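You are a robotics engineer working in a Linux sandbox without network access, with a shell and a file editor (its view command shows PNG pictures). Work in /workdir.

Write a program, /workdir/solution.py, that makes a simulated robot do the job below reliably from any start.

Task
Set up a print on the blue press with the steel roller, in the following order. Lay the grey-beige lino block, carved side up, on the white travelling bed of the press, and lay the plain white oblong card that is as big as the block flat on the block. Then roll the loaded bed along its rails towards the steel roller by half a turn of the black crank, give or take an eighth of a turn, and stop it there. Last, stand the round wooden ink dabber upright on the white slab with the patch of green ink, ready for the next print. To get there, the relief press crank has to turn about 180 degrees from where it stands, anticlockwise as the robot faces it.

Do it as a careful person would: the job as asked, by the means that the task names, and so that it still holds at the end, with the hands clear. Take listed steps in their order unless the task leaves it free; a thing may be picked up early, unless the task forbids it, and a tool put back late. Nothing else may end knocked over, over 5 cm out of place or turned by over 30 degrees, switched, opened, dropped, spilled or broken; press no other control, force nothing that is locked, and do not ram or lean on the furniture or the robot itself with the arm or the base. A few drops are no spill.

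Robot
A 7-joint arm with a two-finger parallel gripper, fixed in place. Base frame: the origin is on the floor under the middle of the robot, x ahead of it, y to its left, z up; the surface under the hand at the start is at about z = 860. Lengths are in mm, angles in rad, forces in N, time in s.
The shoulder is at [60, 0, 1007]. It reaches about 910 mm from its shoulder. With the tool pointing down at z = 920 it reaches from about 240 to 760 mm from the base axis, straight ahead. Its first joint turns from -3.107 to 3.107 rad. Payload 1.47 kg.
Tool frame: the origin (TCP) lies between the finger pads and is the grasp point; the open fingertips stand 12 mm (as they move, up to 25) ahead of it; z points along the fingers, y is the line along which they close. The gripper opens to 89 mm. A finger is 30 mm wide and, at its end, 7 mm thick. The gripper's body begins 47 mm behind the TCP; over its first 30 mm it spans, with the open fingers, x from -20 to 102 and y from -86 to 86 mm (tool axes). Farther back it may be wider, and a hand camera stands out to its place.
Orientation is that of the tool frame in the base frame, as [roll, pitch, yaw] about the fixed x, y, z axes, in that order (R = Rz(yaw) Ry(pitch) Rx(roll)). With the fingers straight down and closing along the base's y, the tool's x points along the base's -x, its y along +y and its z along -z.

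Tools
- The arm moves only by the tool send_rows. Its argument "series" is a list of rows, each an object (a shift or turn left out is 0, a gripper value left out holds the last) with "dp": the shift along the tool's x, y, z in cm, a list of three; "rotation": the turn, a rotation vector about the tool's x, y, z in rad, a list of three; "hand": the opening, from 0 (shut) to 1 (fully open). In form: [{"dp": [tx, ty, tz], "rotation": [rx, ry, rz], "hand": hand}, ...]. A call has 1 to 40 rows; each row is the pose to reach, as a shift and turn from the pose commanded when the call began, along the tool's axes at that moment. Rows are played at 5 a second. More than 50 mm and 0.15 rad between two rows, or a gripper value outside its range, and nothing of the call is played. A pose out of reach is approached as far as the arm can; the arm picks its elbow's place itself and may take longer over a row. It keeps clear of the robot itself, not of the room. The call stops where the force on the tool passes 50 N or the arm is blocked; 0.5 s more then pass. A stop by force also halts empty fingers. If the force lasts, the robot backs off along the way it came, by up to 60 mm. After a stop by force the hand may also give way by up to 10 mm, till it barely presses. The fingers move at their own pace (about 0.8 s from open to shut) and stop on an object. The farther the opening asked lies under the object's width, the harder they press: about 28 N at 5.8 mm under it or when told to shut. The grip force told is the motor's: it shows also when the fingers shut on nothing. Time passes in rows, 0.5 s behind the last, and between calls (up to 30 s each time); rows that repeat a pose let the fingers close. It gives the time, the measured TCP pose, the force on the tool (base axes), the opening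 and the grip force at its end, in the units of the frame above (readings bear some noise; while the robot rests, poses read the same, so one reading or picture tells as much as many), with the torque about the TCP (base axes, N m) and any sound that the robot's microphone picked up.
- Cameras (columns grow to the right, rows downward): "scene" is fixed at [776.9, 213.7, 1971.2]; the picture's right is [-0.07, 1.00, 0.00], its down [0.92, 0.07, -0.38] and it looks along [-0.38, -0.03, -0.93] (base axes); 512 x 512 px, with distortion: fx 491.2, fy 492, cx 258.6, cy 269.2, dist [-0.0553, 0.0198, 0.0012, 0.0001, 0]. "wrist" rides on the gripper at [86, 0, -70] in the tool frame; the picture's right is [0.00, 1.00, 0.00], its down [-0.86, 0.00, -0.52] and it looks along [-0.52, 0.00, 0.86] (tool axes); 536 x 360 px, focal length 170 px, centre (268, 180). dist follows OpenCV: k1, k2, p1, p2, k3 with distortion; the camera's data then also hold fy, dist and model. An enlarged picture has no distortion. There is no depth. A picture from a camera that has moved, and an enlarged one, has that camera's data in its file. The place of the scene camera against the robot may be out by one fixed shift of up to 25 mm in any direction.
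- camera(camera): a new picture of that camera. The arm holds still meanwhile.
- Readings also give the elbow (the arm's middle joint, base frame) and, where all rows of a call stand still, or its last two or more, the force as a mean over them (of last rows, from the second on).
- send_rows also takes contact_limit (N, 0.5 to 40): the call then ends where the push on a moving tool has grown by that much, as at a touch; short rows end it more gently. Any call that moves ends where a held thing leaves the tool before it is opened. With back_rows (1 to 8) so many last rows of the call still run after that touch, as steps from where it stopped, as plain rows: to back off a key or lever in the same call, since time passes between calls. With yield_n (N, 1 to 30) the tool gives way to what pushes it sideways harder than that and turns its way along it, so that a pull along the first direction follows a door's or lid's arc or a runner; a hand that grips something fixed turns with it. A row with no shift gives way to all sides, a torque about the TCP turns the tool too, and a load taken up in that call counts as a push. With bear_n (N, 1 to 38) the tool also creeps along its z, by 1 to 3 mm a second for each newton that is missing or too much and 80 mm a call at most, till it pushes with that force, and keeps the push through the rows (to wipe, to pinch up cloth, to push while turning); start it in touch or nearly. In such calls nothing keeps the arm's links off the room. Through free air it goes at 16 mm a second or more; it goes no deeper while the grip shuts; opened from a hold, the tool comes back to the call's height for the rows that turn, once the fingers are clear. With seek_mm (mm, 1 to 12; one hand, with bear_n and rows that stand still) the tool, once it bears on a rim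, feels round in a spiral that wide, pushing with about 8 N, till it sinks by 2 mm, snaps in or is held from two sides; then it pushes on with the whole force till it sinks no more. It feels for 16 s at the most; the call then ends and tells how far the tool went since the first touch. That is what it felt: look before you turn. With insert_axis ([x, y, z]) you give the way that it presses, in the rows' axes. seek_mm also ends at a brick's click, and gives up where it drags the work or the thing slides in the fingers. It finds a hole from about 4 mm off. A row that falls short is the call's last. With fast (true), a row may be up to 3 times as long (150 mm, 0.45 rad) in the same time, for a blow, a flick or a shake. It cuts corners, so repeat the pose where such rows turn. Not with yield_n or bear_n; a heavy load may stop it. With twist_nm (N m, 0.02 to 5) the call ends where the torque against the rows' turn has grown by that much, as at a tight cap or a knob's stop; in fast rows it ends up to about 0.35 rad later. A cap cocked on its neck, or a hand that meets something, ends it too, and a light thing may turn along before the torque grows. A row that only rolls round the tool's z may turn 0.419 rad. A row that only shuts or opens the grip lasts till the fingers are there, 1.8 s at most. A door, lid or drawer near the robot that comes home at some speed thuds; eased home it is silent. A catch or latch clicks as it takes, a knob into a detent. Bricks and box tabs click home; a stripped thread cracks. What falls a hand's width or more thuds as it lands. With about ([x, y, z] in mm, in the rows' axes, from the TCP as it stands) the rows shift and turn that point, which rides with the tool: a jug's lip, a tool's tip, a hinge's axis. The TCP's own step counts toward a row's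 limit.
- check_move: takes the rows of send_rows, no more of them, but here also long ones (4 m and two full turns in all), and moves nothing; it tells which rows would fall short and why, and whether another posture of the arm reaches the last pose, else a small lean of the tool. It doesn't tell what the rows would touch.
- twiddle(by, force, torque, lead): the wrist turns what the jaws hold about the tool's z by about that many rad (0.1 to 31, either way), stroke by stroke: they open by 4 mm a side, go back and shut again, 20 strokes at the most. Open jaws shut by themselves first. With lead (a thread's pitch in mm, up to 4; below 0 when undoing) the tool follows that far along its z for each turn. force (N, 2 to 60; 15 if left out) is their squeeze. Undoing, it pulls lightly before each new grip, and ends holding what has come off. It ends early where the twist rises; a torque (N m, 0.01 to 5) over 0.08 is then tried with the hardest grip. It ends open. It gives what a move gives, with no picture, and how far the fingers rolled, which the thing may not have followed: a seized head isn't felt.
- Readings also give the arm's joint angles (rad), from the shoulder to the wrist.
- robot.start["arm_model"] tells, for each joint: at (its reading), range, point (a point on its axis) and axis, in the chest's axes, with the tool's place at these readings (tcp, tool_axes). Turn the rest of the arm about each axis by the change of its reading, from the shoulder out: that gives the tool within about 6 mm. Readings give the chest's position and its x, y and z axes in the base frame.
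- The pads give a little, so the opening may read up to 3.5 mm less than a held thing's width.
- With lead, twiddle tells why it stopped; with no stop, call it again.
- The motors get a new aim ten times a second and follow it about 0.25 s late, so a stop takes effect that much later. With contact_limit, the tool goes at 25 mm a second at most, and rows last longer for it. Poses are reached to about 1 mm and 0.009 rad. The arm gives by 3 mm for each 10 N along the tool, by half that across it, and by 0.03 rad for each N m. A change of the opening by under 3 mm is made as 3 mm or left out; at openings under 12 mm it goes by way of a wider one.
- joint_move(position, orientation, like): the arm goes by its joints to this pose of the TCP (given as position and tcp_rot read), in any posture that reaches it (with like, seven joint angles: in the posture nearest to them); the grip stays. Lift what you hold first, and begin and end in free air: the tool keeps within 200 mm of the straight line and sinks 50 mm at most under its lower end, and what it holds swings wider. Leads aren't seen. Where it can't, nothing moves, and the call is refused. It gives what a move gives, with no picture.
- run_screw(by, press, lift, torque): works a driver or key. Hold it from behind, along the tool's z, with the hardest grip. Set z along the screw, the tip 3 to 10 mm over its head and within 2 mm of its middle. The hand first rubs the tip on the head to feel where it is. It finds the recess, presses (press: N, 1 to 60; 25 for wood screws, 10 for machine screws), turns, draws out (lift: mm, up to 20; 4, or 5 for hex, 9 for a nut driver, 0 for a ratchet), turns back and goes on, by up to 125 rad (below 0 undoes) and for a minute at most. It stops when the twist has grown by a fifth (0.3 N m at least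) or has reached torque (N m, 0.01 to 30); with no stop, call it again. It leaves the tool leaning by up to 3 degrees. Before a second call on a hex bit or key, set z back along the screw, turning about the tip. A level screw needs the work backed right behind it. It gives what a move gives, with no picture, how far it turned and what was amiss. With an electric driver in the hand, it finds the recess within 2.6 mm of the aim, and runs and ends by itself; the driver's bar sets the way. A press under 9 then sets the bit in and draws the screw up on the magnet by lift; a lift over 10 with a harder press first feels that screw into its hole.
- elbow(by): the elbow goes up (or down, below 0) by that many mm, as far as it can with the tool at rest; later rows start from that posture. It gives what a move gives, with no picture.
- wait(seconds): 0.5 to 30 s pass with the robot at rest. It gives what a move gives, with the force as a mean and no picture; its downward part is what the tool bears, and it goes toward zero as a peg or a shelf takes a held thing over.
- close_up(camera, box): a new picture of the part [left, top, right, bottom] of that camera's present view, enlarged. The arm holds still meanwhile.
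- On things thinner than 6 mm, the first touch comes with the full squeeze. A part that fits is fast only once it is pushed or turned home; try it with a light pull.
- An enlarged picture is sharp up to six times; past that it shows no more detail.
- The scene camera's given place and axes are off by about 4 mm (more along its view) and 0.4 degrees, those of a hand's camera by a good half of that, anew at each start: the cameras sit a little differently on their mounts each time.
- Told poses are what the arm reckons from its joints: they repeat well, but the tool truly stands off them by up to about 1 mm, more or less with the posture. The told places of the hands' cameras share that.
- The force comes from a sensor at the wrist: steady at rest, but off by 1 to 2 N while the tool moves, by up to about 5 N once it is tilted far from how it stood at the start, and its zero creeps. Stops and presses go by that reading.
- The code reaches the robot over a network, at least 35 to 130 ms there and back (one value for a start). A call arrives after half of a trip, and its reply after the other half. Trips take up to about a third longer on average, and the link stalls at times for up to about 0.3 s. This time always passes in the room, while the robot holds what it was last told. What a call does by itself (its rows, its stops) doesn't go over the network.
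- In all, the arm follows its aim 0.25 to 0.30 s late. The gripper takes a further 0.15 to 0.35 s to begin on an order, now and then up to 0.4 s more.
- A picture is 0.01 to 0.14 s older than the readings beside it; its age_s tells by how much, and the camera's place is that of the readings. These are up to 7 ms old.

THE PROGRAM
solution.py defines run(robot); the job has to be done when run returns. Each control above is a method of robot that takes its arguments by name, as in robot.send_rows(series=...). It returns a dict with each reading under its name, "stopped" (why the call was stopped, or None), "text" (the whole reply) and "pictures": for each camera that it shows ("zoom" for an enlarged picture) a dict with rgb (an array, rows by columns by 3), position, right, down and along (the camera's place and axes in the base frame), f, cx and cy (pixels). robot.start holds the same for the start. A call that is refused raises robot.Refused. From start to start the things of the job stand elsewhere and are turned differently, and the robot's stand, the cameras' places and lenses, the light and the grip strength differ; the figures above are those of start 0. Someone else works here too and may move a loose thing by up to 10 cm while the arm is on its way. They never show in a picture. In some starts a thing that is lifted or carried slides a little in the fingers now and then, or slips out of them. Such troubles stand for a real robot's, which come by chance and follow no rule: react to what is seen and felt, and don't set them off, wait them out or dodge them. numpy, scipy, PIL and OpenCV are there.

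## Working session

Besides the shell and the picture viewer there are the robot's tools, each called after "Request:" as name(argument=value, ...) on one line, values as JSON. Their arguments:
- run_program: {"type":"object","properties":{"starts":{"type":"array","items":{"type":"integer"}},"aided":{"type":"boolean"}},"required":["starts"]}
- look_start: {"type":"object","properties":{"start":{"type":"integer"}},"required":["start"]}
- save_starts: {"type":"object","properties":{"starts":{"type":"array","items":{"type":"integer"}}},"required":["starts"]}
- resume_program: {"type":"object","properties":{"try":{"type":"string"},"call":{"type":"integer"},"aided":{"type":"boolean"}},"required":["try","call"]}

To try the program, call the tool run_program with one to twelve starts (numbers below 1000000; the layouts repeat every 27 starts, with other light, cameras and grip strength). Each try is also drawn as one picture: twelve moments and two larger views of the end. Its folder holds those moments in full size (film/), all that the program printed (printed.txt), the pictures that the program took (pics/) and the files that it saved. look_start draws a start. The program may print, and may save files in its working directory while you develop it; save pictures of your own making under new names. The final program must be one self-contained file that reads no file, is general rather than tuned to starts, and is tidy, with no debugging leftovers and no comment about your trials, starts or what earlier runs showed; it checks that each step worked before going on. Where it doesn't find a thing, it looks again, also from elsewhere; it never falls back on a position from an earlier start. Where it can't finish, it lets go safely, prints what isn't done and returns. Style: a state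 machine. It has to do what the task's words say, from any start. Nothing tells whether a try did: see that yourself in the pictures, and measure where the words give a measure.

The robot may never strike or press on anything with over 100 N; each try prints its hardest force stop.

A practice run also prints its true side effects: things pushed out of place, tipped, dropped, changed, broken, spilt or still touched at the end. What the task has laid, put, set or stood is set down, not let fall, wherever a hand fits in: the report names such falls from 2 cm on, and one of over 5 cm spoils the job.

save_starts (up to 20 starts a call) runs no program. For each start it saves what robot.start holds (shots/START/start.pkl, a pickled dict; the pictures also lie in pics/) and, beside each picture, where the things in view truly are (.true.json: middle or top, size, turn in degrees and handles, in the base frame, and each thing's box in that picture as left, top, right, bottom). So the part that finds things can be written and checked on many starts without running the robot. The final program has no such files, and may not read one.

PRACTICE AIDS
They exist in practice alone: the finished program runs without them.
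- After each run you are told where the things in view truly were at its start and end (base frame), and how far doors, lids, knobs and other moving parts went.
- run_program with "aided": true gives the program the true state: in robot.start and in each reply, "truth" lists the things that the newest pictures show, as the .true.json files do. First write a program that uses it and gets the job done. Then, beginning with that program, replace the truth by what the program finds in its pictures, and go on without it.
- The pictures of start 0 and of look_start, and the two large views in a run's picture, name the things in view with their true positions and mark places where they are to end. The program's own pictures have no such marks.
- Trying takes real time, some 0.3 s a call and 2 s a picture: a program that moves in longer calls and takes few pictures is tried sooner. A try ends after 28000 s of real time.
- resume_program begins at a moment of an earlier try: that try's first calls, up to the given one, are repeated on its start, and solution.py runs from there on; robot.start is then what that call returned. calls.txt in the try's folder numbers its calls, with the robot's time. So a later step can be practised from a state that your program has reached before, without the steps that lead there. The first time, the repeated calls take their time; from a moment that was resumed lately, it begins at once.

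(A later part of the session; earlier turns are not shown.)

View /workdir/runs/081_start5040/film.png

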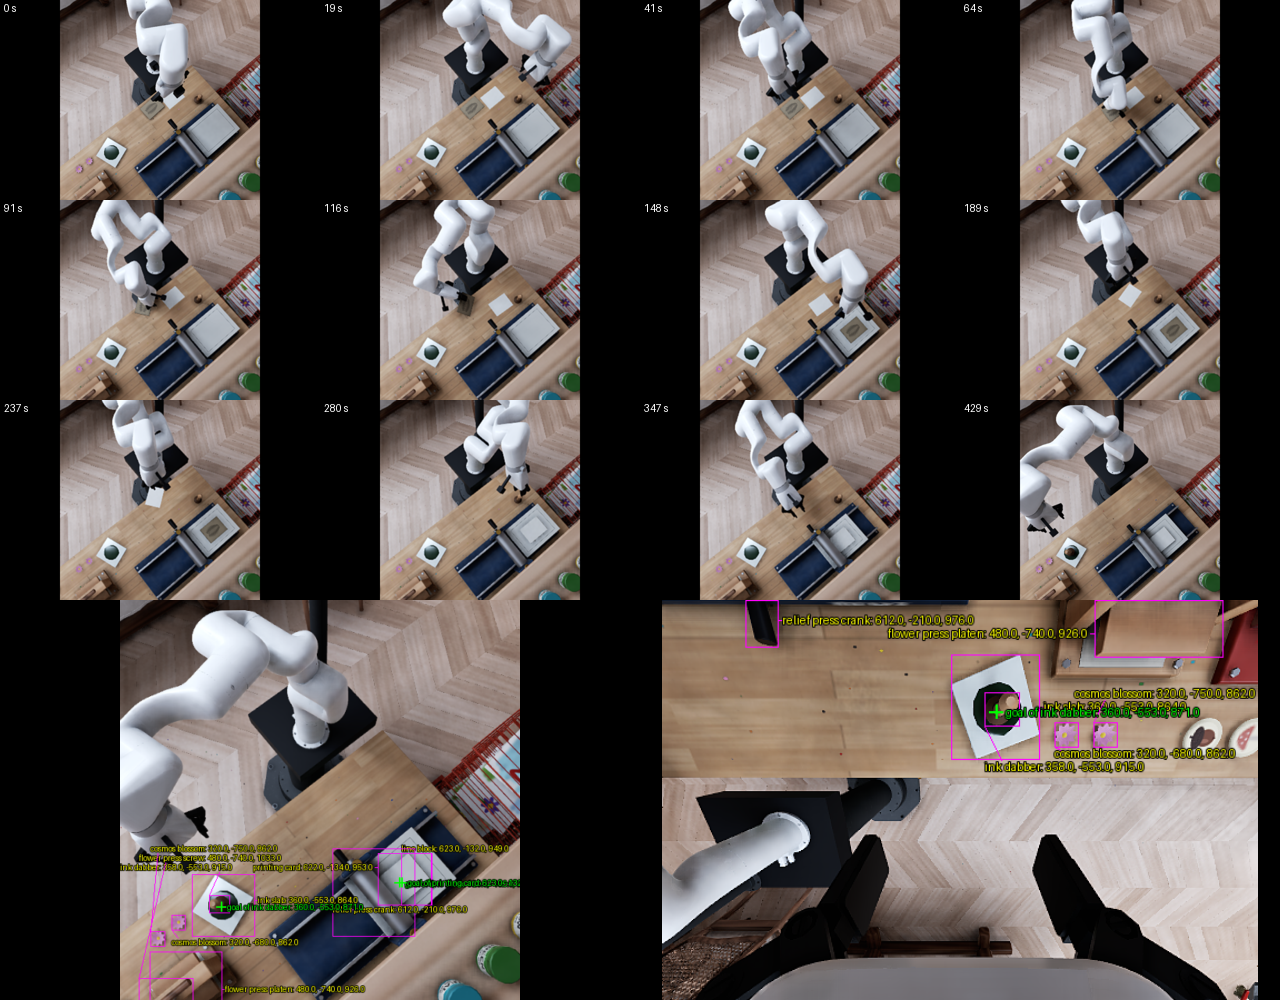

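Request:
run_program(starts=[5043,5044,5045,5046,5047,5048,5049,5050,5051,5052,5053,5054])

```text
start 5043: the program ran to its end; ended at 341 s after 191 calls; force stops 0; side effects: none; picture: runs/082_start5043/film.png
truly, at the start (base frame, mm): lino block middle [535.0, 33.0, 863.0], turned -131.0 degrees; relief press bed top top [613.0, 334.0, 946.0], turned -45.0 degrees; printing card middle [431.0, 106.0, 860.0], turned -44.0 degrees; relief press crank middle [722.0, 213.0, 984.0], turned to 0.0 degrees (shut 0.0, open 667.0); ink dabber middle [419.0, 380.0, 907.0], turned -107.0 degrees; ink slab middle [783.0, -148.0, 864.0], turned -70.0 degrees
truly, at the end (base frame, mm): lino block middle [672.0, 280.0, 949.0], turned 134.0 degrees; relief press bed top top [675.0, 273.0, 946.0], turned -45.0 degrees; printing card middle [671.0, 281.0, 953.0], turned -46.0 degrees; relief press crank middle [722.0, 213.0, 976.0], turned to 178.7 degrees (shut 0.0, open 667.0); ink dabber middle [775.0, -156.0, 915.0], turned 106.0 degrees; ink slab middle [783.0, -148.0, 864.0], turned -70.0 degrees; cosmos blossom middle [849.0, -325.0, 862.0], turned 45.0 degrees; flower press screw middle [1004.0, -255.0, 1033.0], turned to 0.0 degrees (shut 0.0, open 1440.0)
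truly, parts that move: relief press crank turns from 0 (shut) to 667 (open) degrees: 0 at the start, 0 to 178.7 on the way, 178.7 at the end; relief press bed slides from 0 (shut) to 326 (open) mm: 0 at the start, 0 to 87.4 on the way, 87.4 at the end; tenth drying rack leaf turns from 0 (shut) to 40 (open) degrees: -0 at the start, -0 to -0 on the way, -0 at the end; ninth drying rack leaf turns from 0 (shut) to 40 (open) degrees: -0 at the start, -0 to -0 on the way, -0 at the end; eighth drying rack leaf turns from 0 (shut) to 40 (open) degrees: -0 at the start, -0 to -0 on the way, -0 at the end; flower press platen slides from 0 (shut) to 33 (open) mm: 0 at the start, 0 to 0 on the way, 0 at the end; flower press screw turns from 0 (shut) to 1440 (open) degrees: 0 at the start, 0 to 0 on the way, 0 at the end; lino drawer slides from 0 (shut) to 416 (open) mm: 0 at the start, 0 to 0 on the way, 0 at the end
Done: the block and the card lie on the bed, the crank is turned and the dabber stands on the ink.
{'slide_1': 2}

start 5044: the program ran to its end; ended at 353 s after 203 calls; force stops 0; side effects: none; picture: runs/082_start5044/film.png
truly, at the start (base frame, mm): lino block middle [566.0, 42.0, 863.0], turned 45.0 degrees; relief press bed top top [648.0, 370.0, 946.0], turned -45.0 degrees; printing card middle [467.0, 141.0, 860.0], turned -44.0 degrees; relief press crank middle [758.0, 248.0, 984.0], turned to 0.0 degrees (shut 0.0, open 667.0); ink dabber middle [423.0, 290.0, 907.0], turned -71.0 degrees; ink slab middle [809.0, -214.0, 864.0], turned 110.0 degrees
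truly, at the end (base frame, mm): lino block middle [707.0, 310.0, 949.0], turned -45.0 degrees; relief press bed top top [710.0, 308.0, 946.0], turned -45.0 degrees; printing card middle [706.0, 309.0, 953.0], turned -46.0 degrees; relief press crank middle [758.0, 249.0, 976.0], turned to 179.3 degrees (shut 0.0, open 667.0); ink dabber middle [806.0, -214.0, 915.0], turned -81.0 degrees; ink slab middle [809.0, -214.0, 864.0], turned 110.0 degrees; cosmos blossom middle [884.0, -290.0, 862.0], turned 45.0 degrees; flower press screw middle [1039.0, -219.0, 1033.0], turned to 0.0 degrees (shut 0.0, open 1440.0); cosmos blossom middle [933.0, -340.0, 862.0], turned 45.0 degrees
truly, parts that move: relief press crank turns from 0 (shut) to 667 (open) degrees: 0 at the start, 0 to 179.3 on the way, 179.3 at the end; relief press bed slides from 0 (shut) to 326 (open) mm: 0 at the start, 0 to 87.6 on the way, 87.6 at the end; tenth drying rack leaf turns from 0 (shut) to 40 (open) degrees: -0 at the start, -0 to -0 on the way, -0 at the end; ninth drying rack leaf turns from 0 (shut) to 40 (open) degrees: -0 at the start, -0 to -0 on the way, -0 at the end; eighth drying rack leaf turns from 0 (shut) to 40 (open) degrees: -0 at the start, -0 to -0 on the way, -0 at the end; flower press platen slides from 0 (shut) to 33 (open) mm: 0 at the start, 0 to 0 on the way, 0 at the end; lino drawer slides from 0 (shut) to 416 (open) mm: 0 at the start, 0 to 0 on the way, 0 at the end; seventh drying rack leaf turns from 0 (shut) to 40 (open) degrees: -0 at the start, -0 to -0 on the way, -0 at the end
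Done: the block and the card lie on the bed, the crank is turned and the dabber stands on the ink.
{'slide_1': 2}

start 5045: the program ran to its end; ended at 323 s after 188 calls; force stops 0; side effects: none; picture: runs/082_start5045/film.png
truly, at the start (base frame, mm): lino block middle [480.0, 128.0, 863.0], turned -45.0 degrees; relief press bed top top [542.0, 476.0, 946.0], turned -45.0 degrees; printing card middle [361.0, 247.0, 860.0], turned -44.0 degrees; relief press crank middle [652.0, 355.0, 984.0], turned to 0.0 degrees (shut 0.0, open 667.0); ink dabber middle [249.0, 321.0, 907.0], turned 70.0 degrees; ink slab middle [639.0, -72.0, 864.0], turned 75.0 degrees; relief press bed middle [542.0, 476.0, 940.0], slid to 0.0 (shut 0.0, open 326.0)
truly, at the end (base frame, mm): lino block middle [602.0, 417.0, 949.0], turned -45.0 degrees; relief press bed top top [605.0, 414.0, 946.0], turned -45.0 degrees; printing card middle [603.0, 414.0, 953.0], turned -46.0 degrees; relief press crank middle [652.0, 355.0, 976.0], turned to 179.9 degrees (shut 0.0, open 667.0); ink dabber middle [637.0, -71.0, 915.0], turned 69.0 degrees; ink slab middle [639.0, -72.0, 864.0], turned 75.0 degrees; cosmos blossom middle [778.0, -184.0, 862.0], turned 45.0 degrees; flower press screw middle [933.0, -113.0, 1033.0], turned to 0.0 degrees (shut 0.0, open 1440.0); cosmos blossom middle [827.0, -234.0, 862.0], turned 45.0 degrees; flower press platen middle [933.0, -113.0, 926.0], slid to 0.0 (shut 0.0, open 33.0)
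truly, parts that move: relief press crank turns from 0 (shut) to 667 (open) degrees: 0 at the start, 0 to 179.9 on the way, 179.9 at the end; relief press bed slides from 0 (shut) to 326 (open) mm: 0 at the start, 0 to 87.9 on the way, 87.9 at the end; tenth drying rack leaf turns from 0 (shut) to 40 (open) degrees: -0 at the start, -0 to -0 on the way, -0 at the end; ninth drying rack leaf turns from 0 (shut) to 40 (open) degrees: -0 at the start, -0 to -0 on the way, -0 at the end; eighth drying rack leaf turns from 0 (shut) to 40 (open) degrees: -0 at the start, -0 to -0 on the way, -0 at the end; lino drawer slides from 0 (shut) to 416 (open) mm: 0 at the start, 0 to 0 on the way, 0 at the end; seventh drying rack leaf turns from 0 (shut) to 40 (open) degrees: -0 at the start, -0 to -0 on the way, -0 at the end; flower press screw turns from 0 (shut) to 1440 (open) degrees: 0 at the start, 0 to 0 on the way, 0 at the end
Done: the block and the card lie on the bed, the crank is turned and the dabber stands on the ink.
{'slide_1': 2}

start 5046: the program ran to its end; ended at 375 s after 225 calls; force stops 0; side effects: none; picture: runs/082_start5046/film.png
truly, at the start (base frame, mm): lino block middle [527.0, 11.0, 863.0], turned -170.0 degrees; relief press bed top top [578.0, 299.0, 946.0], turned -45.0 degrees; printing card middle [396.0, 71.0, 860.0], turned -44.0 degrees; relief press crank middle [687.0, 178.0, 984.0], turned to 0.0 degrees (shut 0.0, open 667.0); ink dabber middle [339.0, 260.0, 907.0], turned 117.0 degrees; ink slab middle [745.0, -151.0, 864.0], turned 36.0 degrees
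truly, at the end (base frame, mm): lino block middle [637.0, 242.0, 949.0], turned 135.0 degrees; relief press bed top top [640.0, 237.0, 946.0], turned -45.0 degrees; printing card middle [637.0, 240.0, 953.0], turned -46.0 degrees; relief press crank middle [687.0, 178.0, 976.0], turned to 180.6 degrees (shut 0.0, open 667.0); ink dabber middle [743.0, -151.0, 915.0], turned 57.0 degrees; ink slab middle [745.0, -151.0, 864.0], turned 36.0 degrees; cosmos blossom middle [813.0, -361.0, 862.0], turned 45.0 degrees; flower press screw middle [969.0, -290.0, 1033.0], turned to 0.0 degrees (shut 0.0, open 1440.0)
truly, parts that move: relief press crank turns from 0 (shut) to 667 (open) degrees: 0 at the start, 0 to 180.6 on the way, 180.6 at the end; relief press bed slides from 0 (shut) to 326 (open) mm: 0 at the start, 0 to 88.3 on the way, 88.3 at the end; lino drawer slides from 0 (shut) to 416 (open) mm: 0 at the start, 0 to 0 on the way, 0 at the end; tenth drying rack leaf turns from 0 (shut) to 40 (open) degrees: -0 at the start, -0 to -0 on the way, -0 at the end; ninth drying rack leaf turns from 0 (shut) to 40 (open) degrees: -0 at the start, -0 to -0 on the way, -0 at the end; eighth drying rack leaf turns from 0 (shut) to 40 (open) degrees: -0 at the start, -0 to -0 on the way, -0 at the end; card drawer slides from 0 (shut) to 416 (open) mm: 0 at the start, 0 to 0 on the way, 0 at the end; seventh drying rack leaf turns from 0 (shut) to 40 (open) degrees: -0 at the start, -0 to -0 on the way, -0 at the end
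Done: the block and the card lie on the bed, the crank is turned and the dabber stands on the ink.
{'lay_sh0': 2, 'move_d3': 2}

start 5047: the program ran to its end; ended at 345 s after 207 calls; force stops 0; side effects: none; picture: runs/082_start5047/film.png
truly, at the start (base frame, mm): lino block middle [414.0, -292.0, 863.0], turned -105.0 degrees; relief press bed top top [620.0, -97.0, 946.0], turned -90.0 degrees; printing card middle [330.0, -130.0, 860.0], turned -89.0 degrees; relief press crank middle [612.0, -260.0, 984.0], turned to 0.0 degrees (shut 0.0, open 667.0); ink dabber middle [383.0, 6.0, 907.0], turned 138.0 degrees; ink slab middle [329.0, -498.0, 864.0], turned -63.0 degrees
truly, at the end (base frame, mm): lino block middle [618.0, -172.0, 949.0], turned -85.0 degrees; relief press bed top top [620.0, -185.0, 946.0], turned -90.0 degrees; printing card middle [618.0, -174.0, 953.0], turned -86.0 degrees; relief press crank middle [612.0, -260.0, 976.0], turned to 180.0 degrees (shut 0.0, open 667.0); ink dabber middle [329.0, -497.0, 915.0], turned 127.0 degrees; ink slab middle [329.0, -498.0, 864.0], turned -63.0 degrees; cosmos blossom middle [320.0, -730.0, 862.0], turned 0.0 degrees; flower press screw middle [480.0, -790.0, 1033.0], turned to 0.0 degrees (shut 0.0, open 1440.0); cosmos blossom middle [320.0, -800.0, 862.0], turned 0.0 degrees; flower press platen middle [480.0, -790.0, 926.0], slid to 0.0 (shut 0.0, open 33.0)
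truly, parts that move: relief press crank turns from 0 (shut) to 667 (open) degrees: 0 at the start, 0 to 180 on the way, 180 at the end; relief press bed slides from 0 (shut) to 326 (open) mm: 0 at the start, 0 to 88 on the way, 88 at the end; tenth drying rack leaf turns from 0 (shut) to 40 (open) degrees: -0 at the start, -0 to -0 on the way, -0 at the end; ninth drying rack leaf turns from 0 (shut) to 40 (open) degrees: -0 at the start, -0 to -0 on the way, -0 at the end; eighth drying rack leaf turns from 0 (shut) to 40 (open) degrees: -0 at the start, -0 to -0 on the way, -0 at the end; lino drawer slides from 0 (shut) to 416 (open) mm: 0 at the start, 0 to 0 on the way, 0 at the end; card drawer slides from 0 (shut) to 416 (open) mm: 0 at the start, 0 to 0 on the way, 0 at the end; seventh drying rack leaf turns from 0 (shut) to 40 (open) degrees: -0 at the start, -0 to -0 on the way, -0 at the end
Done: the block and the card lie on the bed, the crank is turned and the dabber stands on the ink.
{'slide_0': 2, 'slide_1': 2}

start 5048: the program ran to its end; ended at 328 s after 203 calls; force stops 0; side effects: print paper on the floor; print paper was dropped, not set down; picture: runs/082_start5048/film.png
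truly, at the start (base frame, mm): lino block middle [464.0, -13.0, 863.0], turned -93.0 degrees; relief press bed top top [670.0, 253.0, 946.0], turned -90.0 degrees; printing card middle [380.0, 220.0, 860.0], turned -89.0 degrees; relief press crank middle [662.0, 90.0, 984.0], turned to 0.0 degrees (shut 0.0, open 667.0); ink dabber middle [494.0, 403.0, 907.0], turned -121.0 degrees; ink slab middle [374.0, -215.0, 864.0], turned -135.0 degrees; flower press screw middle [530.0, -440.0, 1033.0], turned to 0.0 degrees (shut 0.0, open 1440.0); cosmos blossom middle [370.0, -380.0, 862.0], turned 0.0 degrees
truly, at the end (base frame, mm): lino block middle [671.0, 256.0, 949.0], turned -89.0 degrees; relief press bed top top [670.0, 253.0, 946.0], turned -90.0 degrees; printing card middle [190.0, 304.0, 0.0], turned -93.0 degrees; relief press crank middle [662.0, 90.0, 984.0], turned to 0.0 degrees (shut 0.0, open 667.0); ink dabber middle [494.0, 403.0, 907.0], turned -121.0 degrees; ink slab middle [374.0, -215.0, 864.0], turned -135.0 degrees; relief press bed middle [670.0, 253.0, 940.0], slid to 0.0 (shut 0.0, open 326.0); ink pot middle [795.0, 170.0, 1447.0], turned -101.0 degrees; ink pot middle [797.0, 241.0, 1447.0], turned -72.0 degrees; lino drawer middle [533.0, 203.0, 711.0], slid to 0.0 (shut 0.0, open 416.0); ink pot middle [795.0, 99.0, 1447.0], turned -74.0 degrees; ink pot middle [795.0, 311.0, 1447.0], turned -76.0 degrees
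truly, parts that move: relief press crank turns from 0 (shut) to 667 (open) degrees: 0 at the start, 0 to 0 on the way, 0 at the end; flower press screw turns from 0 (shut) to 1440 (open) degrees: 0 at the start, 0 to 0 on the way, 0 at the end; relief press bed slides from 0 (shut) to 326 (open) mm: 0 at the start, 0 to 0 on the way, 0 at the end; lino drawer slides from 0 (shut) to 416 (open) mm: 0 at the start, 0 to 0 on the way, 0 at the end; tenth drying rack leaf turns from 0 (shut) to 40 (open) degrees: -0 at the start, -0 to -0 on the way, -0 at the end; ninth drying rack leaf turns from 0 (shut) to 40 (open) degrees: -0 at the start, -0 to -0 on the way, -0 at the end; flower press platen slides from 0 (shut) to 33 (open) mm: 0 at the start, 0 to 0 on the way, 0 at the end; card drawer slides from 0 (shut) to 416 (open) mm: 0 at the start, 0 to 0 on the way, 0 at the end
Not finished (the card is nowhere to be seen): the card is not laid on the block; the crank is not turned by h
{'slide_0': 2, 'slide_1': 4, 'lay_sh1': 2}

start 5049: the program ran to its end; ended at 373 s after 205 calls; force stops 0; side effects: none; picture: runs/082_start5049/film.png
truly, at the start (base frame, mm): lino block middle [487.0, 217.0, 863.0], turned 33.0 degrees; relief press bed top top [507.0, 511.0, 946.0], turned -45.0 degrees; printing card middle [325.0, 283.0, 860.0], turned -44.0 degrees; relief press crank middle [616.0, 390.0, 984.0], turned to 0.0 degrees (shut 0.0, open 667.0); ink dabber middle [414.0, 393.0, 907.0], turned -84.0 degrees; ink slab middle [682.0, -55.0, 864.0], turned 156.0 degrees
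truly, at the end (base frame, mm): lino block middle [564.0, 454.0, 949.0], turned -47.0 degrees; relief press bed top top [568.0, 450.0, 946.0], turned -45.0 degrees; printing card middle [563.0, 454.0, 953.0], turned -48.0 degrees; relief press crank middle [616.0, 390.0, 976.0], turned to 177.0 degrees (shut 0.0, open 667.0); ink dabber middle [680.0, -56.0, 915.0], turned -91.0 degrees; ink slab middle [682.0, -55.0, 864.0], turned 156.0 degrees; cosmos blossom middle [742.0, -149.0, 862.0], turned 45.0 degrees; flower press screw middle [898.0, -78.0, 1033.0], turned to 0.0 degrees (shut 0.0, open 1440.0); cosmos blossom middle [792.0, -198.0, 862.0], turned 45.0 degrees; flower press platen middle [898.0, -78.0, 926.0], slid to 0.0 (shut 0.0, open 33.0)
truly, parts that move: relief press crank turns from 0 (shut) to 667 (open) degrees: 0 at the start, 0 to 177 on the way, 177 at the end; relief press bed slides from 0 (shut) to 326 (open) mm: 0 at the start, 0 to 86.5 on the way, 86.5 at the end; tenth drying rack leaf turns from 0 (shut) to 40 (open) degrees: -0 at the start, -0 to -0 on the way, -0 at the end; ninth drying rack leaf turns from 0 (shut) to 40 (open) degrees: -0 at the start, -0 to -0 on the way, -0 at the end; eighth drying rack leaf turns from 0 (shut) to 40 (open) degrees: -0 at the start, -0 to -0 on the way, -0 at the end; flower press platen slides from 0 (shut) to 33 (open) mm: 0 at the start, 0 to 0 on the way, 0 at the end; flower press screw turns from 0 (shut) to 1440 (open) degrees: 0 at the start, 0 to 0 on the way, 0 at the end; lino drawer slides from 0 (shut) to 416 (open) mm: 0 at the start, 0 to 0 on the way, 0 at the end
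Done: the block and the card lie on the bed, the crank is turned and the dabber stands on the ink.
{'slide_1': 2}

start 5050: the program ran to its end; ended at 301 s after 175 calls; force stops 0; side effects: none; picture: runs/082_start5050/film.png
truly, at the start (base frame, mm): lino block middle [624.0, 25.0, 863.0], turned 135.0 degrees; relief press bed top top [684.0, 334.0, 946.0], turned -45.0 degrees; printing card middle [502.0, 106.0, 860.0], turned -44.0 degrees; relief press crank middle [793.0, 213.0, 984.0], turned to 0.0 degrees (shut 0.0, open 667.0); ink dabber middle [414.0, 303.0, 907.0], turned 174.0 degrees; ink slab middle [795.0, -68.0, 864.0], turned 9.0 degrees; relief press bed middle [684.0, 334.0, 940.0], slid to 0.0 (shut 0.0, open 326.0); tenth drying rack leaf middle [399.0, 653.0, 1065.0], turned to -0.0 degrees (shut 0.0, open 40.0); poster painting middle [382.0, 636.0, 984.0], its own corners [[218.0, 641.0, 984.0], [419.0, 477.0, 983.0], [546.0, 631.0, 984.0], [345.0, 796.0, 983.0]], 100% lying open; ninth drying rack leaf middle [399.0, 653.0, 980.0], turned to -0.0 degrees (shut 0.0, open 40.0)
truly, at the end (base frame, mm): lino block middle [740.0, 280.0, 949.0], turned 135.0 degrees; relief press bed top top [743.0, 275.0, 946.0], turned -45.0 degrees; printing card middle [740.0, 281.0, 953.0], turned -45.0 degrees; relief press crank middle [793.0, 213.0, 976.0], turned to 172.6 degrees (shut 0.0, open 667.0); ink dabber middle [795.0, -68.0, 915.0], turned 139.0 degrees; ink slab middle [795.0, -68.0, 864.0], turned 9.0 degrees
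truly, parts that move: relief press crank turns from 0 (shut) to 667 (open) degrees: 0 at the start, 0 to 172.7 on the way, 172.6 at the end; relief press bed slides from 0 (shut) to 326 (open) mm: 0 at the start, 0 to 84.4 on the way, 84.3 at the end; tenth drying rack leaf turns from 0 (shut) to 40 (open) degrees: -0 at the start, -0 to -0 on the way, -0 at the end; ninth drying rack leaf turns from 0 (shut) to 40 (open) degrees: -0 at the start, -0 to -0 on the way, -0 at the end; eighth drying rack leaf turns from 0 (shut) to 40 (open) degrees: -0 at the start, -0 to -0 on the way, -0 at the end; seventh drying rack leaf turns from 0 (shut) to 40 (open) degrees: -0 at the start, -0 to -0 on the way, -0 at the end; lino drawer slides from 0 (shut) to 416 (open) mm: 0 at the start, 0 to 0 on the way, 0 at the end; card drawer slides from 0 (shut) to 416 (open) mm: 0 at the start, 0 to 0 on the way, 0 at the end
Done: the block and the card lie on the bed, the crank is turned and the dabber stands on the ink.
{}

start 5051: the program ran to its end; ended at 335 s after 189 calls; force stops 0; side effects: none; picture: runs/082_start5051/film.png
truly, at the start (base frame, mm): lino block middle [638.0, 38.0, 863.0], turned 39.0 degrees; relief press bed top top [684.0, 405.0, 946.0], turned -45.0 degrees; printing card middle [502.0, 177.0, 860.0], turned -44.0 degrees; relief press crank middle [793.0, 284.0, 984.0], turned to 0.0 degrees (shut 0.0, open 667.0); ink dabber middle [432.0, 285.0, 907.0], turned 158.0 degrees; ink slab middle [817.0, -178.0, 864.0], turned 12.0 degrees
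truly, at the end (base frame, mm): lino block middle [741.0, 348.0, 949.0], turned -46.0 degrees; relief press bed top top [744.0, 345.0, 946.0], turned -45.0 degrees; printing card middle [741.0, 347.0, 953.0], turned -47.0 degrees; relief press crank middle [793.0, 284.0, 976.0], turned to 173.6 degrees (shut 0.0, open 667.0); ink dabber middle [804.0, -164.0, 915.0], turned 151.0 degrees; ink slab middle [817.0, -178.0, 864.0], turned 12.0 degrees; cosmos blossom middle [919.0, -255.0, 862.0], turned 45.0 degrees
truly, parts that move: relief press crank turns from 0 (shut) to 667 (open) degrees: 0 at the start, 0 to 173.6 on the way, 173.6 at the end; relief press bed slides from 0 (shut) to 326 (open) mm: 0 at the start, 0 to 84.8 on the way, 84.8 at the end; tenth drying rack leaf turns from 0 (shut) to 40 (open) degrees: -0 at the start, -0 to -0 on the way, -0 at the end; ninth drying rack leaf turns from 0 (shut) to 40 (open) degrees: -0 at the start, -0 to -0 on the way, -0 at the end; flower press platen slides from 0 (shut) to 33 (open) mm: 0 at the start, 0 to 0 on the way, 0 at the end; flower press screw turns from 0 (shut) to 1440 (open) degrees: 0 at the start, 0 to 0 on the way, 0 at the end; lino drawer slides from 0 (shut) to 416 (open) mm: 0 at the start, 0 to 0 on the way, 0 at the end; eighth drying rack leaf turns from 0 (shut) to 40 (open) degrees: -0 at the start, -0 to -0 on the way, -0 at the end
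Done: the block and the card lie on the bed, the crank is turned and the dabber stands on the ink.
{'slide_1': 2}

start 5052: the program ran to its end; ended at 389 s after 216 calls; force stops 0; side effects: none; picture: runs/082_start5052/film.png
truly, at the start (base frame, mm): lino block middle [446.0, -394.0, 863.0], turned 148.0 degrees; relief press bed top top [670.0, -197.0, 946.0], turned -90.0 degrees; printing card middle [380.0, -230.0, 860.0], turned -89.0 degrees; relief press crank middle [662.0, -360.0, 984.0], turned to 0.0 degrees (shut 0.0, open 667.0); ink dabber middle [477.0, -217.0, 907.0], turned -49.0 degrees; ink slab middle [493.0, -684.0, 864.0], turned -88.0 degrees
truly, at the end (base frame, mm): lino block middle [670.0, -278.0, 949.0], turned 90.0 degrees; relief press bed top top [670.0, -283.0, 946.0], turned -90.0 degrees; printing card middle [670.0, -277.0, 953.0], turned -91.0 degrees; relief press crank middle [662.0, -360.0, 976.0], turned to 176.9 degrees (shut 0.0, open 667.0); ink dabber middle [493.0, -684.0, 915.0], turned -56.0 degrees; ink slab middle [493.0, -684.0, 864.0], turned -88.0 degrees; cosmos blossom middle [370.0, -830.0, 862.0], turned 0.0 degrees; flower press screw middle [530.0, -890.0, 1033.0], turned to 0.0 degrees (shut 0.0, open 1440.0)
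truly, parts that move: relief press crank turns from 0 (shut) to 667 (open) degrees: 0 at the start, 0 to 176.9 on the way, 176.9 at the end; relief press bed slides from 0 (shut) to 326 (open) mm: 0 at the start, 0 to 86.5 on the way, 86.5 at the end; tenth drying rack leaf turns from 0 (shut) to 40 (open) degrees: -0 at the start, -0 to -0 on the way, -0 at the end; ninth drying rack leaf turns from 0 (shut) to 40 (open) degrees: -0 at the start, -0 to -0 on the way, -0 at the end; eighth drying rack leaf turns from 0 (shut) to 40 (open) degrees: -0 at the start, -0 to -0 on the way, -0 at the end; lino drawer slides from 0 (shut) to 416 (open) mm: 0 at the start, 0 to 0 on the way, 0 at the end; flower press screw turns from 0 (shut) to 1440 (open) degrees: 0 at the start, 0 to 0 on the way, 0 at the end; flower press platen slides from 0 (shut) to 33 (open) mm: 0 at the start, 0 to 0 on the way, 0 at the end
Done: the block and the card lie on the bed, the crank is turned and the dabber stands on the ink.
{'slide_0': 3, 'slide_1': 2}

start 5053: the program ran to its end; ended at 346 s after 204 calls; force stops 0; side effects: none; picture: runs/082_start5053/film.png
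truly, at the start (base frame, mm): lino block middle [356.0, 360.0, 863.0], turned -93.0 degrees; relief press bed top top [197.0, 620.0, 946.0], turned 0.0 degrees; printing card middle [230.0, 330.0, 860.0], turned 1.0 degrees; relief press crank middle [360.0, 612.0, 984.0], turned to 0.0 degrees (shut 0.0, open 667.0); ink dabber middle [136.0, 464.0, 907.0], turned -116.0 degrees; ink slab middle [584.0, 386.0, 864.0], turned 179.0 degrees; tenth drying rack leaf middle [-230.0, 643.0, 1065.0], turned to -0.0 degrees (shut 0.0, open 40.0); relief press bed middle [197.0, 620.0, 940.0], slid to 0.0 (shut 0.0, open 326.0); poster painting middle [-230.0, 620.0, 984.0], its own corners [[-350.0, 507.0, 984.0], [-91.0, 533.0, 983.0], [-111.0, 732.0, 984.0], [-370.0, 706.0, 983.0]], 100% lying open; ninth drying rack leaf middle [-230.0, 643.0, 980.0], turned to -0.0 degrees (shut 0.0, open 40.0); poster painting middle [-230.0, 620.0, 899.0], its own corners [[-355.0, 514.0, 899.0], [-96.0, 526.0, 898.0], [-105.0, 726.0, 899.0], [-365.0, 714.0, 899.0]], 100% lying open; eighth drying rack leaf middle [-230.0, 643.0, 895.0], turned to -0.0 degrees (shut 0.0, open 40.0)
truly, at the end (base frame, mm): lino block middle [281.0, 621.0, 949.0], turned 180.0 degrees; relief press bed top top [285.0, 620.0, 946.0], turned 0.0 degrees; printing card middle [283.0, 621.0, 953.0], turned -1.0 degrees; relief press crank middle [360.0, 612.0, 976.0], turned to 181.4 degrees (shut 0.0, open 667.0); ink dabber middle [583.0, 385.0, 915.0], turned -119.0 degrees; ink slab middle [584.0, 386.0, 864.0], turned 179.0 degrees; cosmos blossom middle [830.0, 320.0, 862.0], turned 90.0 degrees
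truly, parts that move: relief press crank turns from 0 (shut) to 667 (open) degrees: 0 at the start, 0 to 181.4 on the way, 181.4 at the end; tenth drying rack leaf turns from 0 (shut) to 40 (open) degrees: -0 at the start, -0 to -0 on the way, -0 at the end; relief press bed slides from 0 (shut) to 326 (open) mm: 0 at the start, 0 to 88.7 on the way, 88.7 at the end; ninth drying rack leaf turns from 0 (shut) to 40 (open) degrees: -0 at the start, -0 to -0 on the way, -0 at the end; eighth drying rack leaf turns from 0 (shut) to 40 (open) degrees: -0 at the start, -0 to -0 on the way, -0 at the end; lino drawer slides from 0 (shut) to 416 (open) mm: 0 at the start, 0 to 0 on the way, 0 at the end; card drawer slides from 0 (shut) to 416 (open) mm: 0 at the start, 0 to 0 on the way, 0 at the end; seventh drying rack leaf turns from 0 (shut) to 40 (open) degrees: -0 at the start, -0 to -0 on the way, -0 at the end
Done: the block and the card lie on the bed, the crank is turned and the dabber stands on the ink.
{'slide_1': 3}

start 5054: the program ran to its end; ended at 350 s after 195 calls; force stops 0; side effects: none; picture: runs/082_start5054/film.png
truly, at the start (base frame, mm): lino block middle [514.0, -303.0, 863.0], turned -45.0 degrees; relief press bed top top [720.0, 3.0, 946.0], turned -90.0 degrees; printing card middle [430.0, -30.0, 860.0], turned -89.0 degrees; relief press crank middle [712.0, -160.0, 984.0], turned to 0.0 degrees (shut 0.0, open 667.0); ink dabber middle [574.0, 151.0, 907.0], turned -163.0 degrees; ink slab middle [476.0, -507.0, 864.0], turned -151.0 degrees
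truly, at the end (base frame, mm): lino block middle [724.0, -82.0, 949.0], turned -91.0 degrees; relief press bed top top [720.0, -85.0, 946.0], turned -90.0 degrees; printing card middle [724.0, -80.0, 953.0], turned -91.0 degrees; relief press crank middle [712.0, -160.0, 976.0], turned to 179.6 degrees (shut 0.0, open 667.0); ink dabber middle [476.0, -508.0, 915.0], turned 120.0 degrees; ink slab middle [476.0, -507.0, 864.0], turned -151.0 degrees; cosmos blossom middle [420.0, -630.0, 862.0], turned 0.0 degrees; flower press screw middle [580.0, -690.0, 1033.0], turned to 0.0 degrees (shut 0.0, open 1440.0); cosmos blossom middle [420.0, -700.0, 862.0], turned 0.0 degrees; flower press platen middle [580.0, -690.0, 926.0], slid to 0.0 (shut 0.0, open 33.0)
truly, parts that move: relief press crank turns from 0 (shut) to 667 (open) degrees: 0 at the start, 0 to 179.6 on the way, 179.6 at the end; relief press bed slides from 0 (shut) to 326 (open) mm: 0 at the start, 0 to 87.8 on the way, 87.8 at the end; tenth drying rack leaf turns from 0 (shut) to 40 (open) degrees: -0 at the start, -0 to -0 on the way, -0 at the end; ninth drying rack leaf turns from 0 (shut) to 40 (open) degrees: -0 at the start, -0 to -0 on the way, -0 at the end; eighth drying rack leaf turns from 0 (shut) to 40 (open) degrees: -0 at the start, -0 to -0 on the way, -0 at the end; flower press screw turns from 0 (shut) to 1440 (open) degrees: 0 at the start, 0 to 0 on the way, 0 at the end; flower press platen slides from 0 (shut) to 33 (open) mm: 0 at the start, 0 to 0 on the way, 0 at the end; lino drawer slides from 0 (shut) to 416 (open) mm: 0 at the start, 0 to 0 on the way, 0 at the end
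Done: the block and the card lie on the bed, the crank is turned and the dabber stands on the ink.
{'slide_1': 2}
```

```bash
cd /workdir && sed -n '/step 1/,$p' runs/082_start5048/log.txt | cut -c1-190 | head -40; for s in 5051 5043; do sed -n '/move_dabber/,$p' runs/082_start$s/log.txt | cut -c1-150; done; sed -n '/^class Pinch/,$p' src/c_slide.py
```

```text
-> slide_sheet (step 1, t=151)
   approach 6/84 q [ 0.5 -0.1  0.   2.2  0.   1.   0.5]
   feel True 0.8
  bench True card [ -40.9 -363.6   -3. ] z860 edge -376.7 up True
-> lay_sheet (step 1, t=185)
   approach None/16 q [ 0.5 -0.8 -0.1  2.3 -0.   1.5 -0.1]
-> slide_sheet (step 1, t=188)
   approach 12/84 q [ 0.6 -0.6 -0.   2.6 -0.3  1.3 -0.9]
   feel True 0.0
  bench True card [-115.7 -375.8   12.2] z860 edge -376.7 up True
-> slide_sheet (step 1, t=213)
   approach 0/84 q [ 0.8 -0.3  0.1  2.4  0.   1.   2.2]
   feel True 0.6
  bench True card [ -76.  -372.8    4.1] z860 edge -376.7 up True
-> lay_sheet (step 1, t=241)
   approach None/16 q [ 0.6 -0.7  0.   2.2 -0.1  1.4  0.7]
-> slide_sheet (step 1, t=244)
   approach 12/84 q [ 0.7 -0.6  0.   2.6 -0.3  1.3 -0.9]
   feel True 0.0
  bench False card - z860 edge -376.7 up True
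  bed False card - z860 | block [-165.4    1.     1. ] z946
   grip 89 88.8 0.2
Not finished (the card is nowhere to be seen): the card is not laid on the block; the crank is not turned by half a turn; the dabber does not stand on the slab.
-> move_dabber (step 3, t=262)
   approach None/42 q [ 0.5 -0.4  0.   2.   0.1  1.3 -0.3]
   approach 6/42 q [ 0.7 -0.3  0.1  2.3 -0.5  0.9  1.2]
   grip 0 26.9 26.0
   feel True 7.4
   grip 60 60.5 0.1
-> find_dabber (step 3, t=292)
  bench True slab [ 344.2 -315.9   56.8] z860 edge -378.1 up True
   inspect True 0 true tNone
  dabber [ 326.2 -314.9    0. ] z868
-> finish (step 4, t=329)
Done: the block and the card lie on the bed, the crank is turned and the dabber stands on the ink.
-> move_dabber (step 3, t=267)
   approach 39/42 q [ 1.2  0.2 -0.6  1.7  0.3  1.3  1.4]
   grip 0 26.8 25.6
   feel True 7.1
   grip 60 59.5 0.0
-> find_dabber (step 3, t=298)
  bench True slab [ 299.3 -219.   -24.9] z860 edge -377.3 up True
   inspect True 0 true tNone
  dabber [ 299.3 -230.     0. ] z868
-> finish (step 4, t=335)
Done: the block and the card lie on the bed, the crank is turned and the dabber stands on the ink.
class Pinch:
    """A hold on a sheet's near long edge, and the poses that hinge it up or down about its far edge."""

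    def __init__(self, name, camera_side, offset, depth):
        self.thickness, self.camera_side, self.offset, self.depth = THICKNESS[name], camera_side, offset, depth

    @staticmethod
    def at_edge(pose, edge, camera_side):
        """For sheets over the bench's edge: the hand's course, its offset to the left, and the depth it gets."""
        skew = wrap(pose[..., 2], np.pi)
        least = 12.0 if camera_side < 0 else -25.0      # on the right, the camera must miss the press's side frame
        offset = np.clip(25 * skew / rad(15), least, 25.0)
        overhang = (SHEET_HALF[1] - (pose[..., 1] - edge) / np.cos(skew)
                    + offset * np.tan(skew) - 16 * np.abs(np.tan(skew)))
        return skew + QUARTER, offset, np.minimum((overhang - 3) / np.cos(PINCH_DIP), PINCH_DEPTH)

    @staticmethod
    def is_possible(pose, edge, camera_side, spare=0.0):
        """Whether enough of the sheet stands over the edge; `spare` (0 to 1) leaves room for a push's error."""
        course, _, depth = Pinch.at_edge(pose, edge, camera_side)
        return ((depth >= 27 + 4 * spare) & (pose[..., 1] - edge >= 2 + 11 * spare)
                & (np.abs(course - QUARTER) <= rad(61 - 7 * spare)))

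    def hinged(self, middle, course, dip, slope, gap):
        """The lower finger bears the near edge of a sheet that rises by `slope` from where it lay at `middle`."""
        ahead, left = heading(course), heading(course + QUARTER)
        edge = (middle + SHEET_HALF[1] * ahead + self.offset * left
                - 2 * SHEET_HALF[1] * (np.cos(slope) * ahead - np.sin(slope) * UP))
        along, across = np.cos(dip) * ahead - np.sin(dip) * UP, np.sin(dip) * ahead + np.cos(dip) * UP
        return Way(edge + (self.depth - tip_length(gap)) * along + gap / 2 * across,
                   flatwise(course, dip, self.camera_side), gap)

    def held(self, middle, course, dip):
        """The shut hand holds the sheet with its far edge where it would be if it lay at `middle`."""
        return self.hinged(middle, course, dip, dip, self.thickness)._replace(gap=0.0)

    def rim(self):
        """Points round the held sheet, in the tool's frame."""
        tcp, R, _ = self.held(np.zeros(3), QUARTER, 0.0)
        return (outline((0, 0, 0), SHEET_HALF, 0.0) - tcp) @ R

    def pick_up(self, middle, course):
        """The ways down in front of the bench, and those that get under the sheet and hinge it up."""
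        wide = (self.thickness + 9 + self.depth * np.sin(PINCH_DIP)) / np.cos(PINCH_DIP)
        narrow, ahead = self.thickness + 14, heading(course)
        under = self.hinged(middle, course, PINCH_DIP, 0.0, wide)
        before = shifted(under, -40 * ahead - 4 * UP)
        top = PINCH_DIP - 7 / (2 * SHEET_HALF[1])
        lift = [self.hinged(middle, course, PINCH_DIP, t * top, np.interp(t, (0.15, 1), (wide, narrow)))
                for t in np.linspace(0, 1, 7)]
        raised = shifted(self.held(middle, course, PINCH_DIP), 2 * ahead + 4 * UP)._replace(gap=narrow)
        return [shifted(before, 100 * UP), before], [shifted(under, -4 * UP), *lift, raised]

    def let_down(self, middle, course):
        """From where the far edge touches: the ways that open, lower the near edge and draw out."""
        gap, back = 36.0, -heading(course)
        first = LAY_DIP - (gap - self.thickness) / (4 * SHEET_HALF[1])
        last = np.arcsin((2 + 7 * np.cos(LAY_DIP) + self.depth * np.sin(LAY_DIP)) / (2 * SHEET_HALF[1]))
        ways = [self.hinged(middle, course, LAY_DIP, slope, gap) for slope in np.linspace(first, last, 4)]
        return ways + [shifted(ways[-1], out * back + up * UP) for out, up in ((32, 0), (40, 25), (55, 45))]


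class Transfer:
    """The ways that take a sheet from `pose` at the bench's edge to `end`, where the hand's course is `end_course`.

    It is carried along the lane y = `lane`, with its far edge at the height z and tilted by `dip`.
    A `roll` of half a turn, either way, turns it over."""

    def __init__(self, name, pose, edge, end, end_course, camera_side, lane, z, dip, roll=0.0):
        course, offset, depth = Pinch.at_edge(pose, edge, camera_side)
        middle, high = at_height(pose, BENCH_Z), BED_Z + 32
        pinch = Pinch(name, camera_side, offset, depth)
        self.down, self.lift = pinch.pick_up(middle, course)
        pinch.depth -= PINCH_CREEP
        in_lane = pinch.held(np.array([pose[0], lane, z]), course, dip)
        self.carry = [pinch.held(middle + 22 * heading(course) + 18 * UP, course, PINCH_DIP), in_lane]
        if roll:
            self.carry += [in_lane._replace(R=in_lane.R @ yawed(part * roll)) for part in (0.5, 1.0)]
            pinch = Pinch(name, -camera_side, -offset, pinch.depth)
        self.carry += [pinch.held(np.array([end[0], lane, z]), end_course, dip),
                       pinch.held(np.array([end[0], lane, high]), end_course, dip),
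                       pinch.held(at_height(end, high) - FEEL_SHORT * heading(end_course), end_course, LAY_DIP)]
        self.pinch, self.path = pinch, self.down + self.lift + self.carry + pinch.let_down(end, end_course)

    def sheet_room(self, boxes):
        """How near the carried sheet comes to the boxes."""
        p, R, _ = subdivide([self.carry], 15.0, 0.1)
        return clearance(boxes, placed(self.pinch.rim(), p, R)).min()


class EdgeChart:
    """How awkward it is for the arm to take a sheet to the bed from each place and skew at the bench's edge."""

    def __init__(self, arm, boxes, edge, end):
        xs, skews = np.arange(-300.0, 340.0, 30.0), rad(np.arange(-54, 55, 18))
        paths = [Transfer("block", np.array([x, edge + INSET, skew]), edge, end, QUARTER, side,
                          -250.0, BENCH_Z + 22, rad(55)).path for side, x, skew in product((1, -1), xs, skews)]
        costs = np.full(len(paths), np.inf)
        for cost, index, _ in arm.rank(boxes, paths, np.zeros(len(paths)), most=None)[::-1]:
            costs[index] = cost
        costs = np.minimum(0.6 * (costs - min(costs.min(), 100)), 25.0)
        self.tables = {side: RegularGridInterpolator((xs, skews), table, bounds_error=False, fill_value=np.inf)
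                       for side, table in zip((1, -1), costs.reshape(2, len(xs), len(skews)))}
        self.failures = []           # poses from which the arm found no way after all

    def cost(self, pose, camera_side):
        place = np.column_stack([pose[:, 0], wrap(pose[:, 2], np.pi)])
        cost = self.tables[camera_side](place) + 0.5 * (place[:, 1] / rad(40)) ** 2
        for x, _, yaw in self.failures:
            cost += 25 * np.exp(-(((place - (x, wrap(yaw, np.pi))) / (35, rad(15))) ** 2).sum(1))
        return cost


class SlidePlanner:
    """Finds up to three pushes that leave a sheet over the bench's edge where the hand can pinch it."""

    def __init__(self, name, start, fixed, loose, edge, chart):
        self.name, self.start, self.edge, self.chart = name, start, edge, chart
        self.things, self.boxes = fixed + loose, fixed + loose + [bench(edge)]
        rim = outline(start, SHEET_HALF, BENCH_Z - 25)      # what the sheet lies on already doesn't stop it
        self.fixed, self.loose = ([one for one in boxes if clearance([one], rim).min() > -7]
                                  for boxes in (fixed, loose))

    def pinch_cost(self, pose, mind_the_hand):
        """How awkward the pinch is at the poses [n, 3]; endless where there is none."""
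        best = np.full(len(pose), np.inf)
        for camera_side in (1, -1):
            fit = Pinch.is_possible(pose, self.edge, camera_side, spare=1.0)
            cost = self.chart.cost(pose[fit], camera_side)
            if mind_the_hand:
                course, offset, _ = Pinch.at_edge(pose[fit], self.edge, camera_side)
                way = Pinch(self.name, camera_side, 0.0, PINCH_DEPTH).held(BENCH_Z * UP, 0.0, PINCH_DIP)
                p = pose[fit] * (1, 1, 0) + yawed(course) @ way.p + offset[:, None] * heading(course + QUARTER)
                cost += hand_cost(self.boxes, p[:, None], (yawed(course) @ way.R)[:, None], 20.0, 4.0)
            best[fit] = np.minimum(best[fit], cost)
        return best

    def stance_cost(self, stance, track, side, bend):
        """The cost of the pushes in that stance; endless where the hand would meet something."""
        p, R = stance.poses(self.name, track, side, bend)
        toes = placed(stance.toes, p + UP, R)
        cost = (stance.cost + hand_cost(self.boxes, p, R, stance.gap, 3.0)
                + shortfall(clearance(self.things, toes).min((-1, -2)), 10.0, 1.0))
        within = (toes[..., ::2, 1] - self.edge).reshape(toes.shape[:-2] + (5, 2)).max(-2)
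        climbs = ((within[..., 0, :] < 3) & (within.max(-2) > -3)).any(-1)
        off_bench = (within[..., 0, :].max(-1) < 3) | (toes[..., 0].min((-1, -2)) < BENCH_LEFT + 5)
        return np.where(climbs | off_bench, np.inf, cost)

    def push_cost(self, pose, push):
        """The cost of the pushes [n, 3] from the poses; endless where the sheet or the hand would meet something."""
        side, bend, length = push[:, 0].astype(int), push[:, 1], push[:, 2]
        track = push_track(pose, side, bend, length, 7)
        rim, cost = outline(track[:, 1:], SHEET_HALF, BENCH_Z - 25), np.zeros(len(push))
        for boxes, weight, wanted, least in ((self.loose, 3, 14.0, -3.0), (self.fixed, 2, 6.0, -7.0)):
            room = clearance(boxes, rim).min(2)
            on_the_way = room[:, 1:].min(1) - np.minimum(room[:, 0], 0)      # an overlap at the start may be left
            cost += weight * shortfall(np.minimum(on_the_way, room[:, -1]), wanted, least)
        inset = np.minimum(track[:, 1:, 1] - self.edge, track[:, 1:, 0] - BENCH_LEFT - 30)
        cost[inset.min(1) < np.minimum(inset[:, 0], INSET) - 2] = np.inf
        hand = np.full(len(push), np.inf)
        for stance in STANCES:
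            open_ = np.isfinite(cost) & (hand > stance.cost + 0.4)
            hand[open_] = np.minimum(
                hand[open_], self.stance_cost(stance, track[open_][:, [0, 2, 4, 7]], side[open_], bend[open_]))
        return cost + hand

    def options(self, pose, lengths):
        """All pushes from the poses [n, 3], to the edge or by the given lengths: (from which pose, push, end)."""
        kinds = np.array([(side, PUSH_BEND[side % 2] * part) for side in range(4) for part in (-1, -0.5, 1e-4, 0.5, 1)])
        parent, kind = (grid.ravel() for grid in np.indices((len(pose), len(kinds))))
        side, bend = kinds[kind].T
        reach = length_to(pose[parent], side, bend, self.edge + INSET)
        length = np.concatenate([reach] + [np.full(len(parent), value) for value in lengths])
        parent, side, bend = (np.tile(column, len(lengths) + 1) for column in (parent, side, bend))
        keep = (length > 1) & (length < 260) & (np.abs(bend * length) < rad(100))
        parent, push = parent[keep], np.column_stack([side, bend, length])[keep]
        return parent, push, slid(pose[parent], *push.T)

    def plan(self):
        """First pushes of the best plans, best first; failing those, pushes that bring the sheet into the open."""
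        pose, spent, first, found = self.start[None], np.zeros(1), None, []
        for depth in range(3):
            parent, push, end = self.options(pose, np.arange(20, 230, 20) if depth < 2 else ())
            cost = spent[parent] + 1 + push[:, 2] / 250 + 0.4 * np.abs(push[:, 1] * push[:, 2])
            opening = push if first is None else first[parent]
            total = cost + self.pinch_cost(end, mind_the_hand=False)
            order = np.argsort(total)[:min(2500, np.isfinite(total).sum())]
            total = (cost[order] + self.push_cost(pose[parent[order]], push[order])
                     + self.pinch_cost(end[order], mind_the_hand=True))
            found += [(total[k], tuple(opening[order[k]])) for k in np.flatnonzero(np.isfinite(total))]
            if depth == 2 or min(found, default=(np.inf,))[0] < depth + 2.9:
                break
            leads_on = (push[:, 2] > 12) & (end[:, 1] > self.edge + 5) & (end[:, 1] < max(-160, self.start[1] + 10))
            order = np.flatnonzero(leads_on)[np.argsort(cost[leads_on])]
            if depth:
                cell = np.round(end[order] / (15, 15, rad(10))).astype(int) % (1000, 1000, 18)
                order = order[np.sort(np.unique(cell, axis=0, return_index=True)[1])][:5000]
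            cost = cost[order] + self.push_cost(pose[parent[order]], push[order])
            free = np.isfinite(cost)
            pose, spent, first = end[order[free]], cost[free], opening[order[free]]
            gain = abs(self.start[1] - self.edge - 90) - np.abs(pose[:, 1] - self.edge - 90)
            found += [(100 + spent[k] - gain[k] / 30, tuple(first[k])) for k in np.flatnonzero(gain > 8)]
        return [(int(side), bend, length) for side, bend, length in dict.fromkeys(push for _, push in sorted(found))]

    def plan_aside(self, x):
        """Pushes that take the sheet farther from x and leave it well on the bench, best first."""
        parent, push, end = self.options(self.start[None], np.arange(20, 230, 20))
        cost = (self.push_cost(self.start[None][parent], push) + shortfall(end[:, 1] - self.edge, 80.0, 35.0)
                + 8 * shortfall(np.abs(end[:, 0] - x), 260.0, min(abs(self.start[0] - x) + 15, 250.0)))
        return [(int(push[k, 0]), *push[k, 1:]) for k in np.argsort(cost) if np.isfinite(cost[k])]
```

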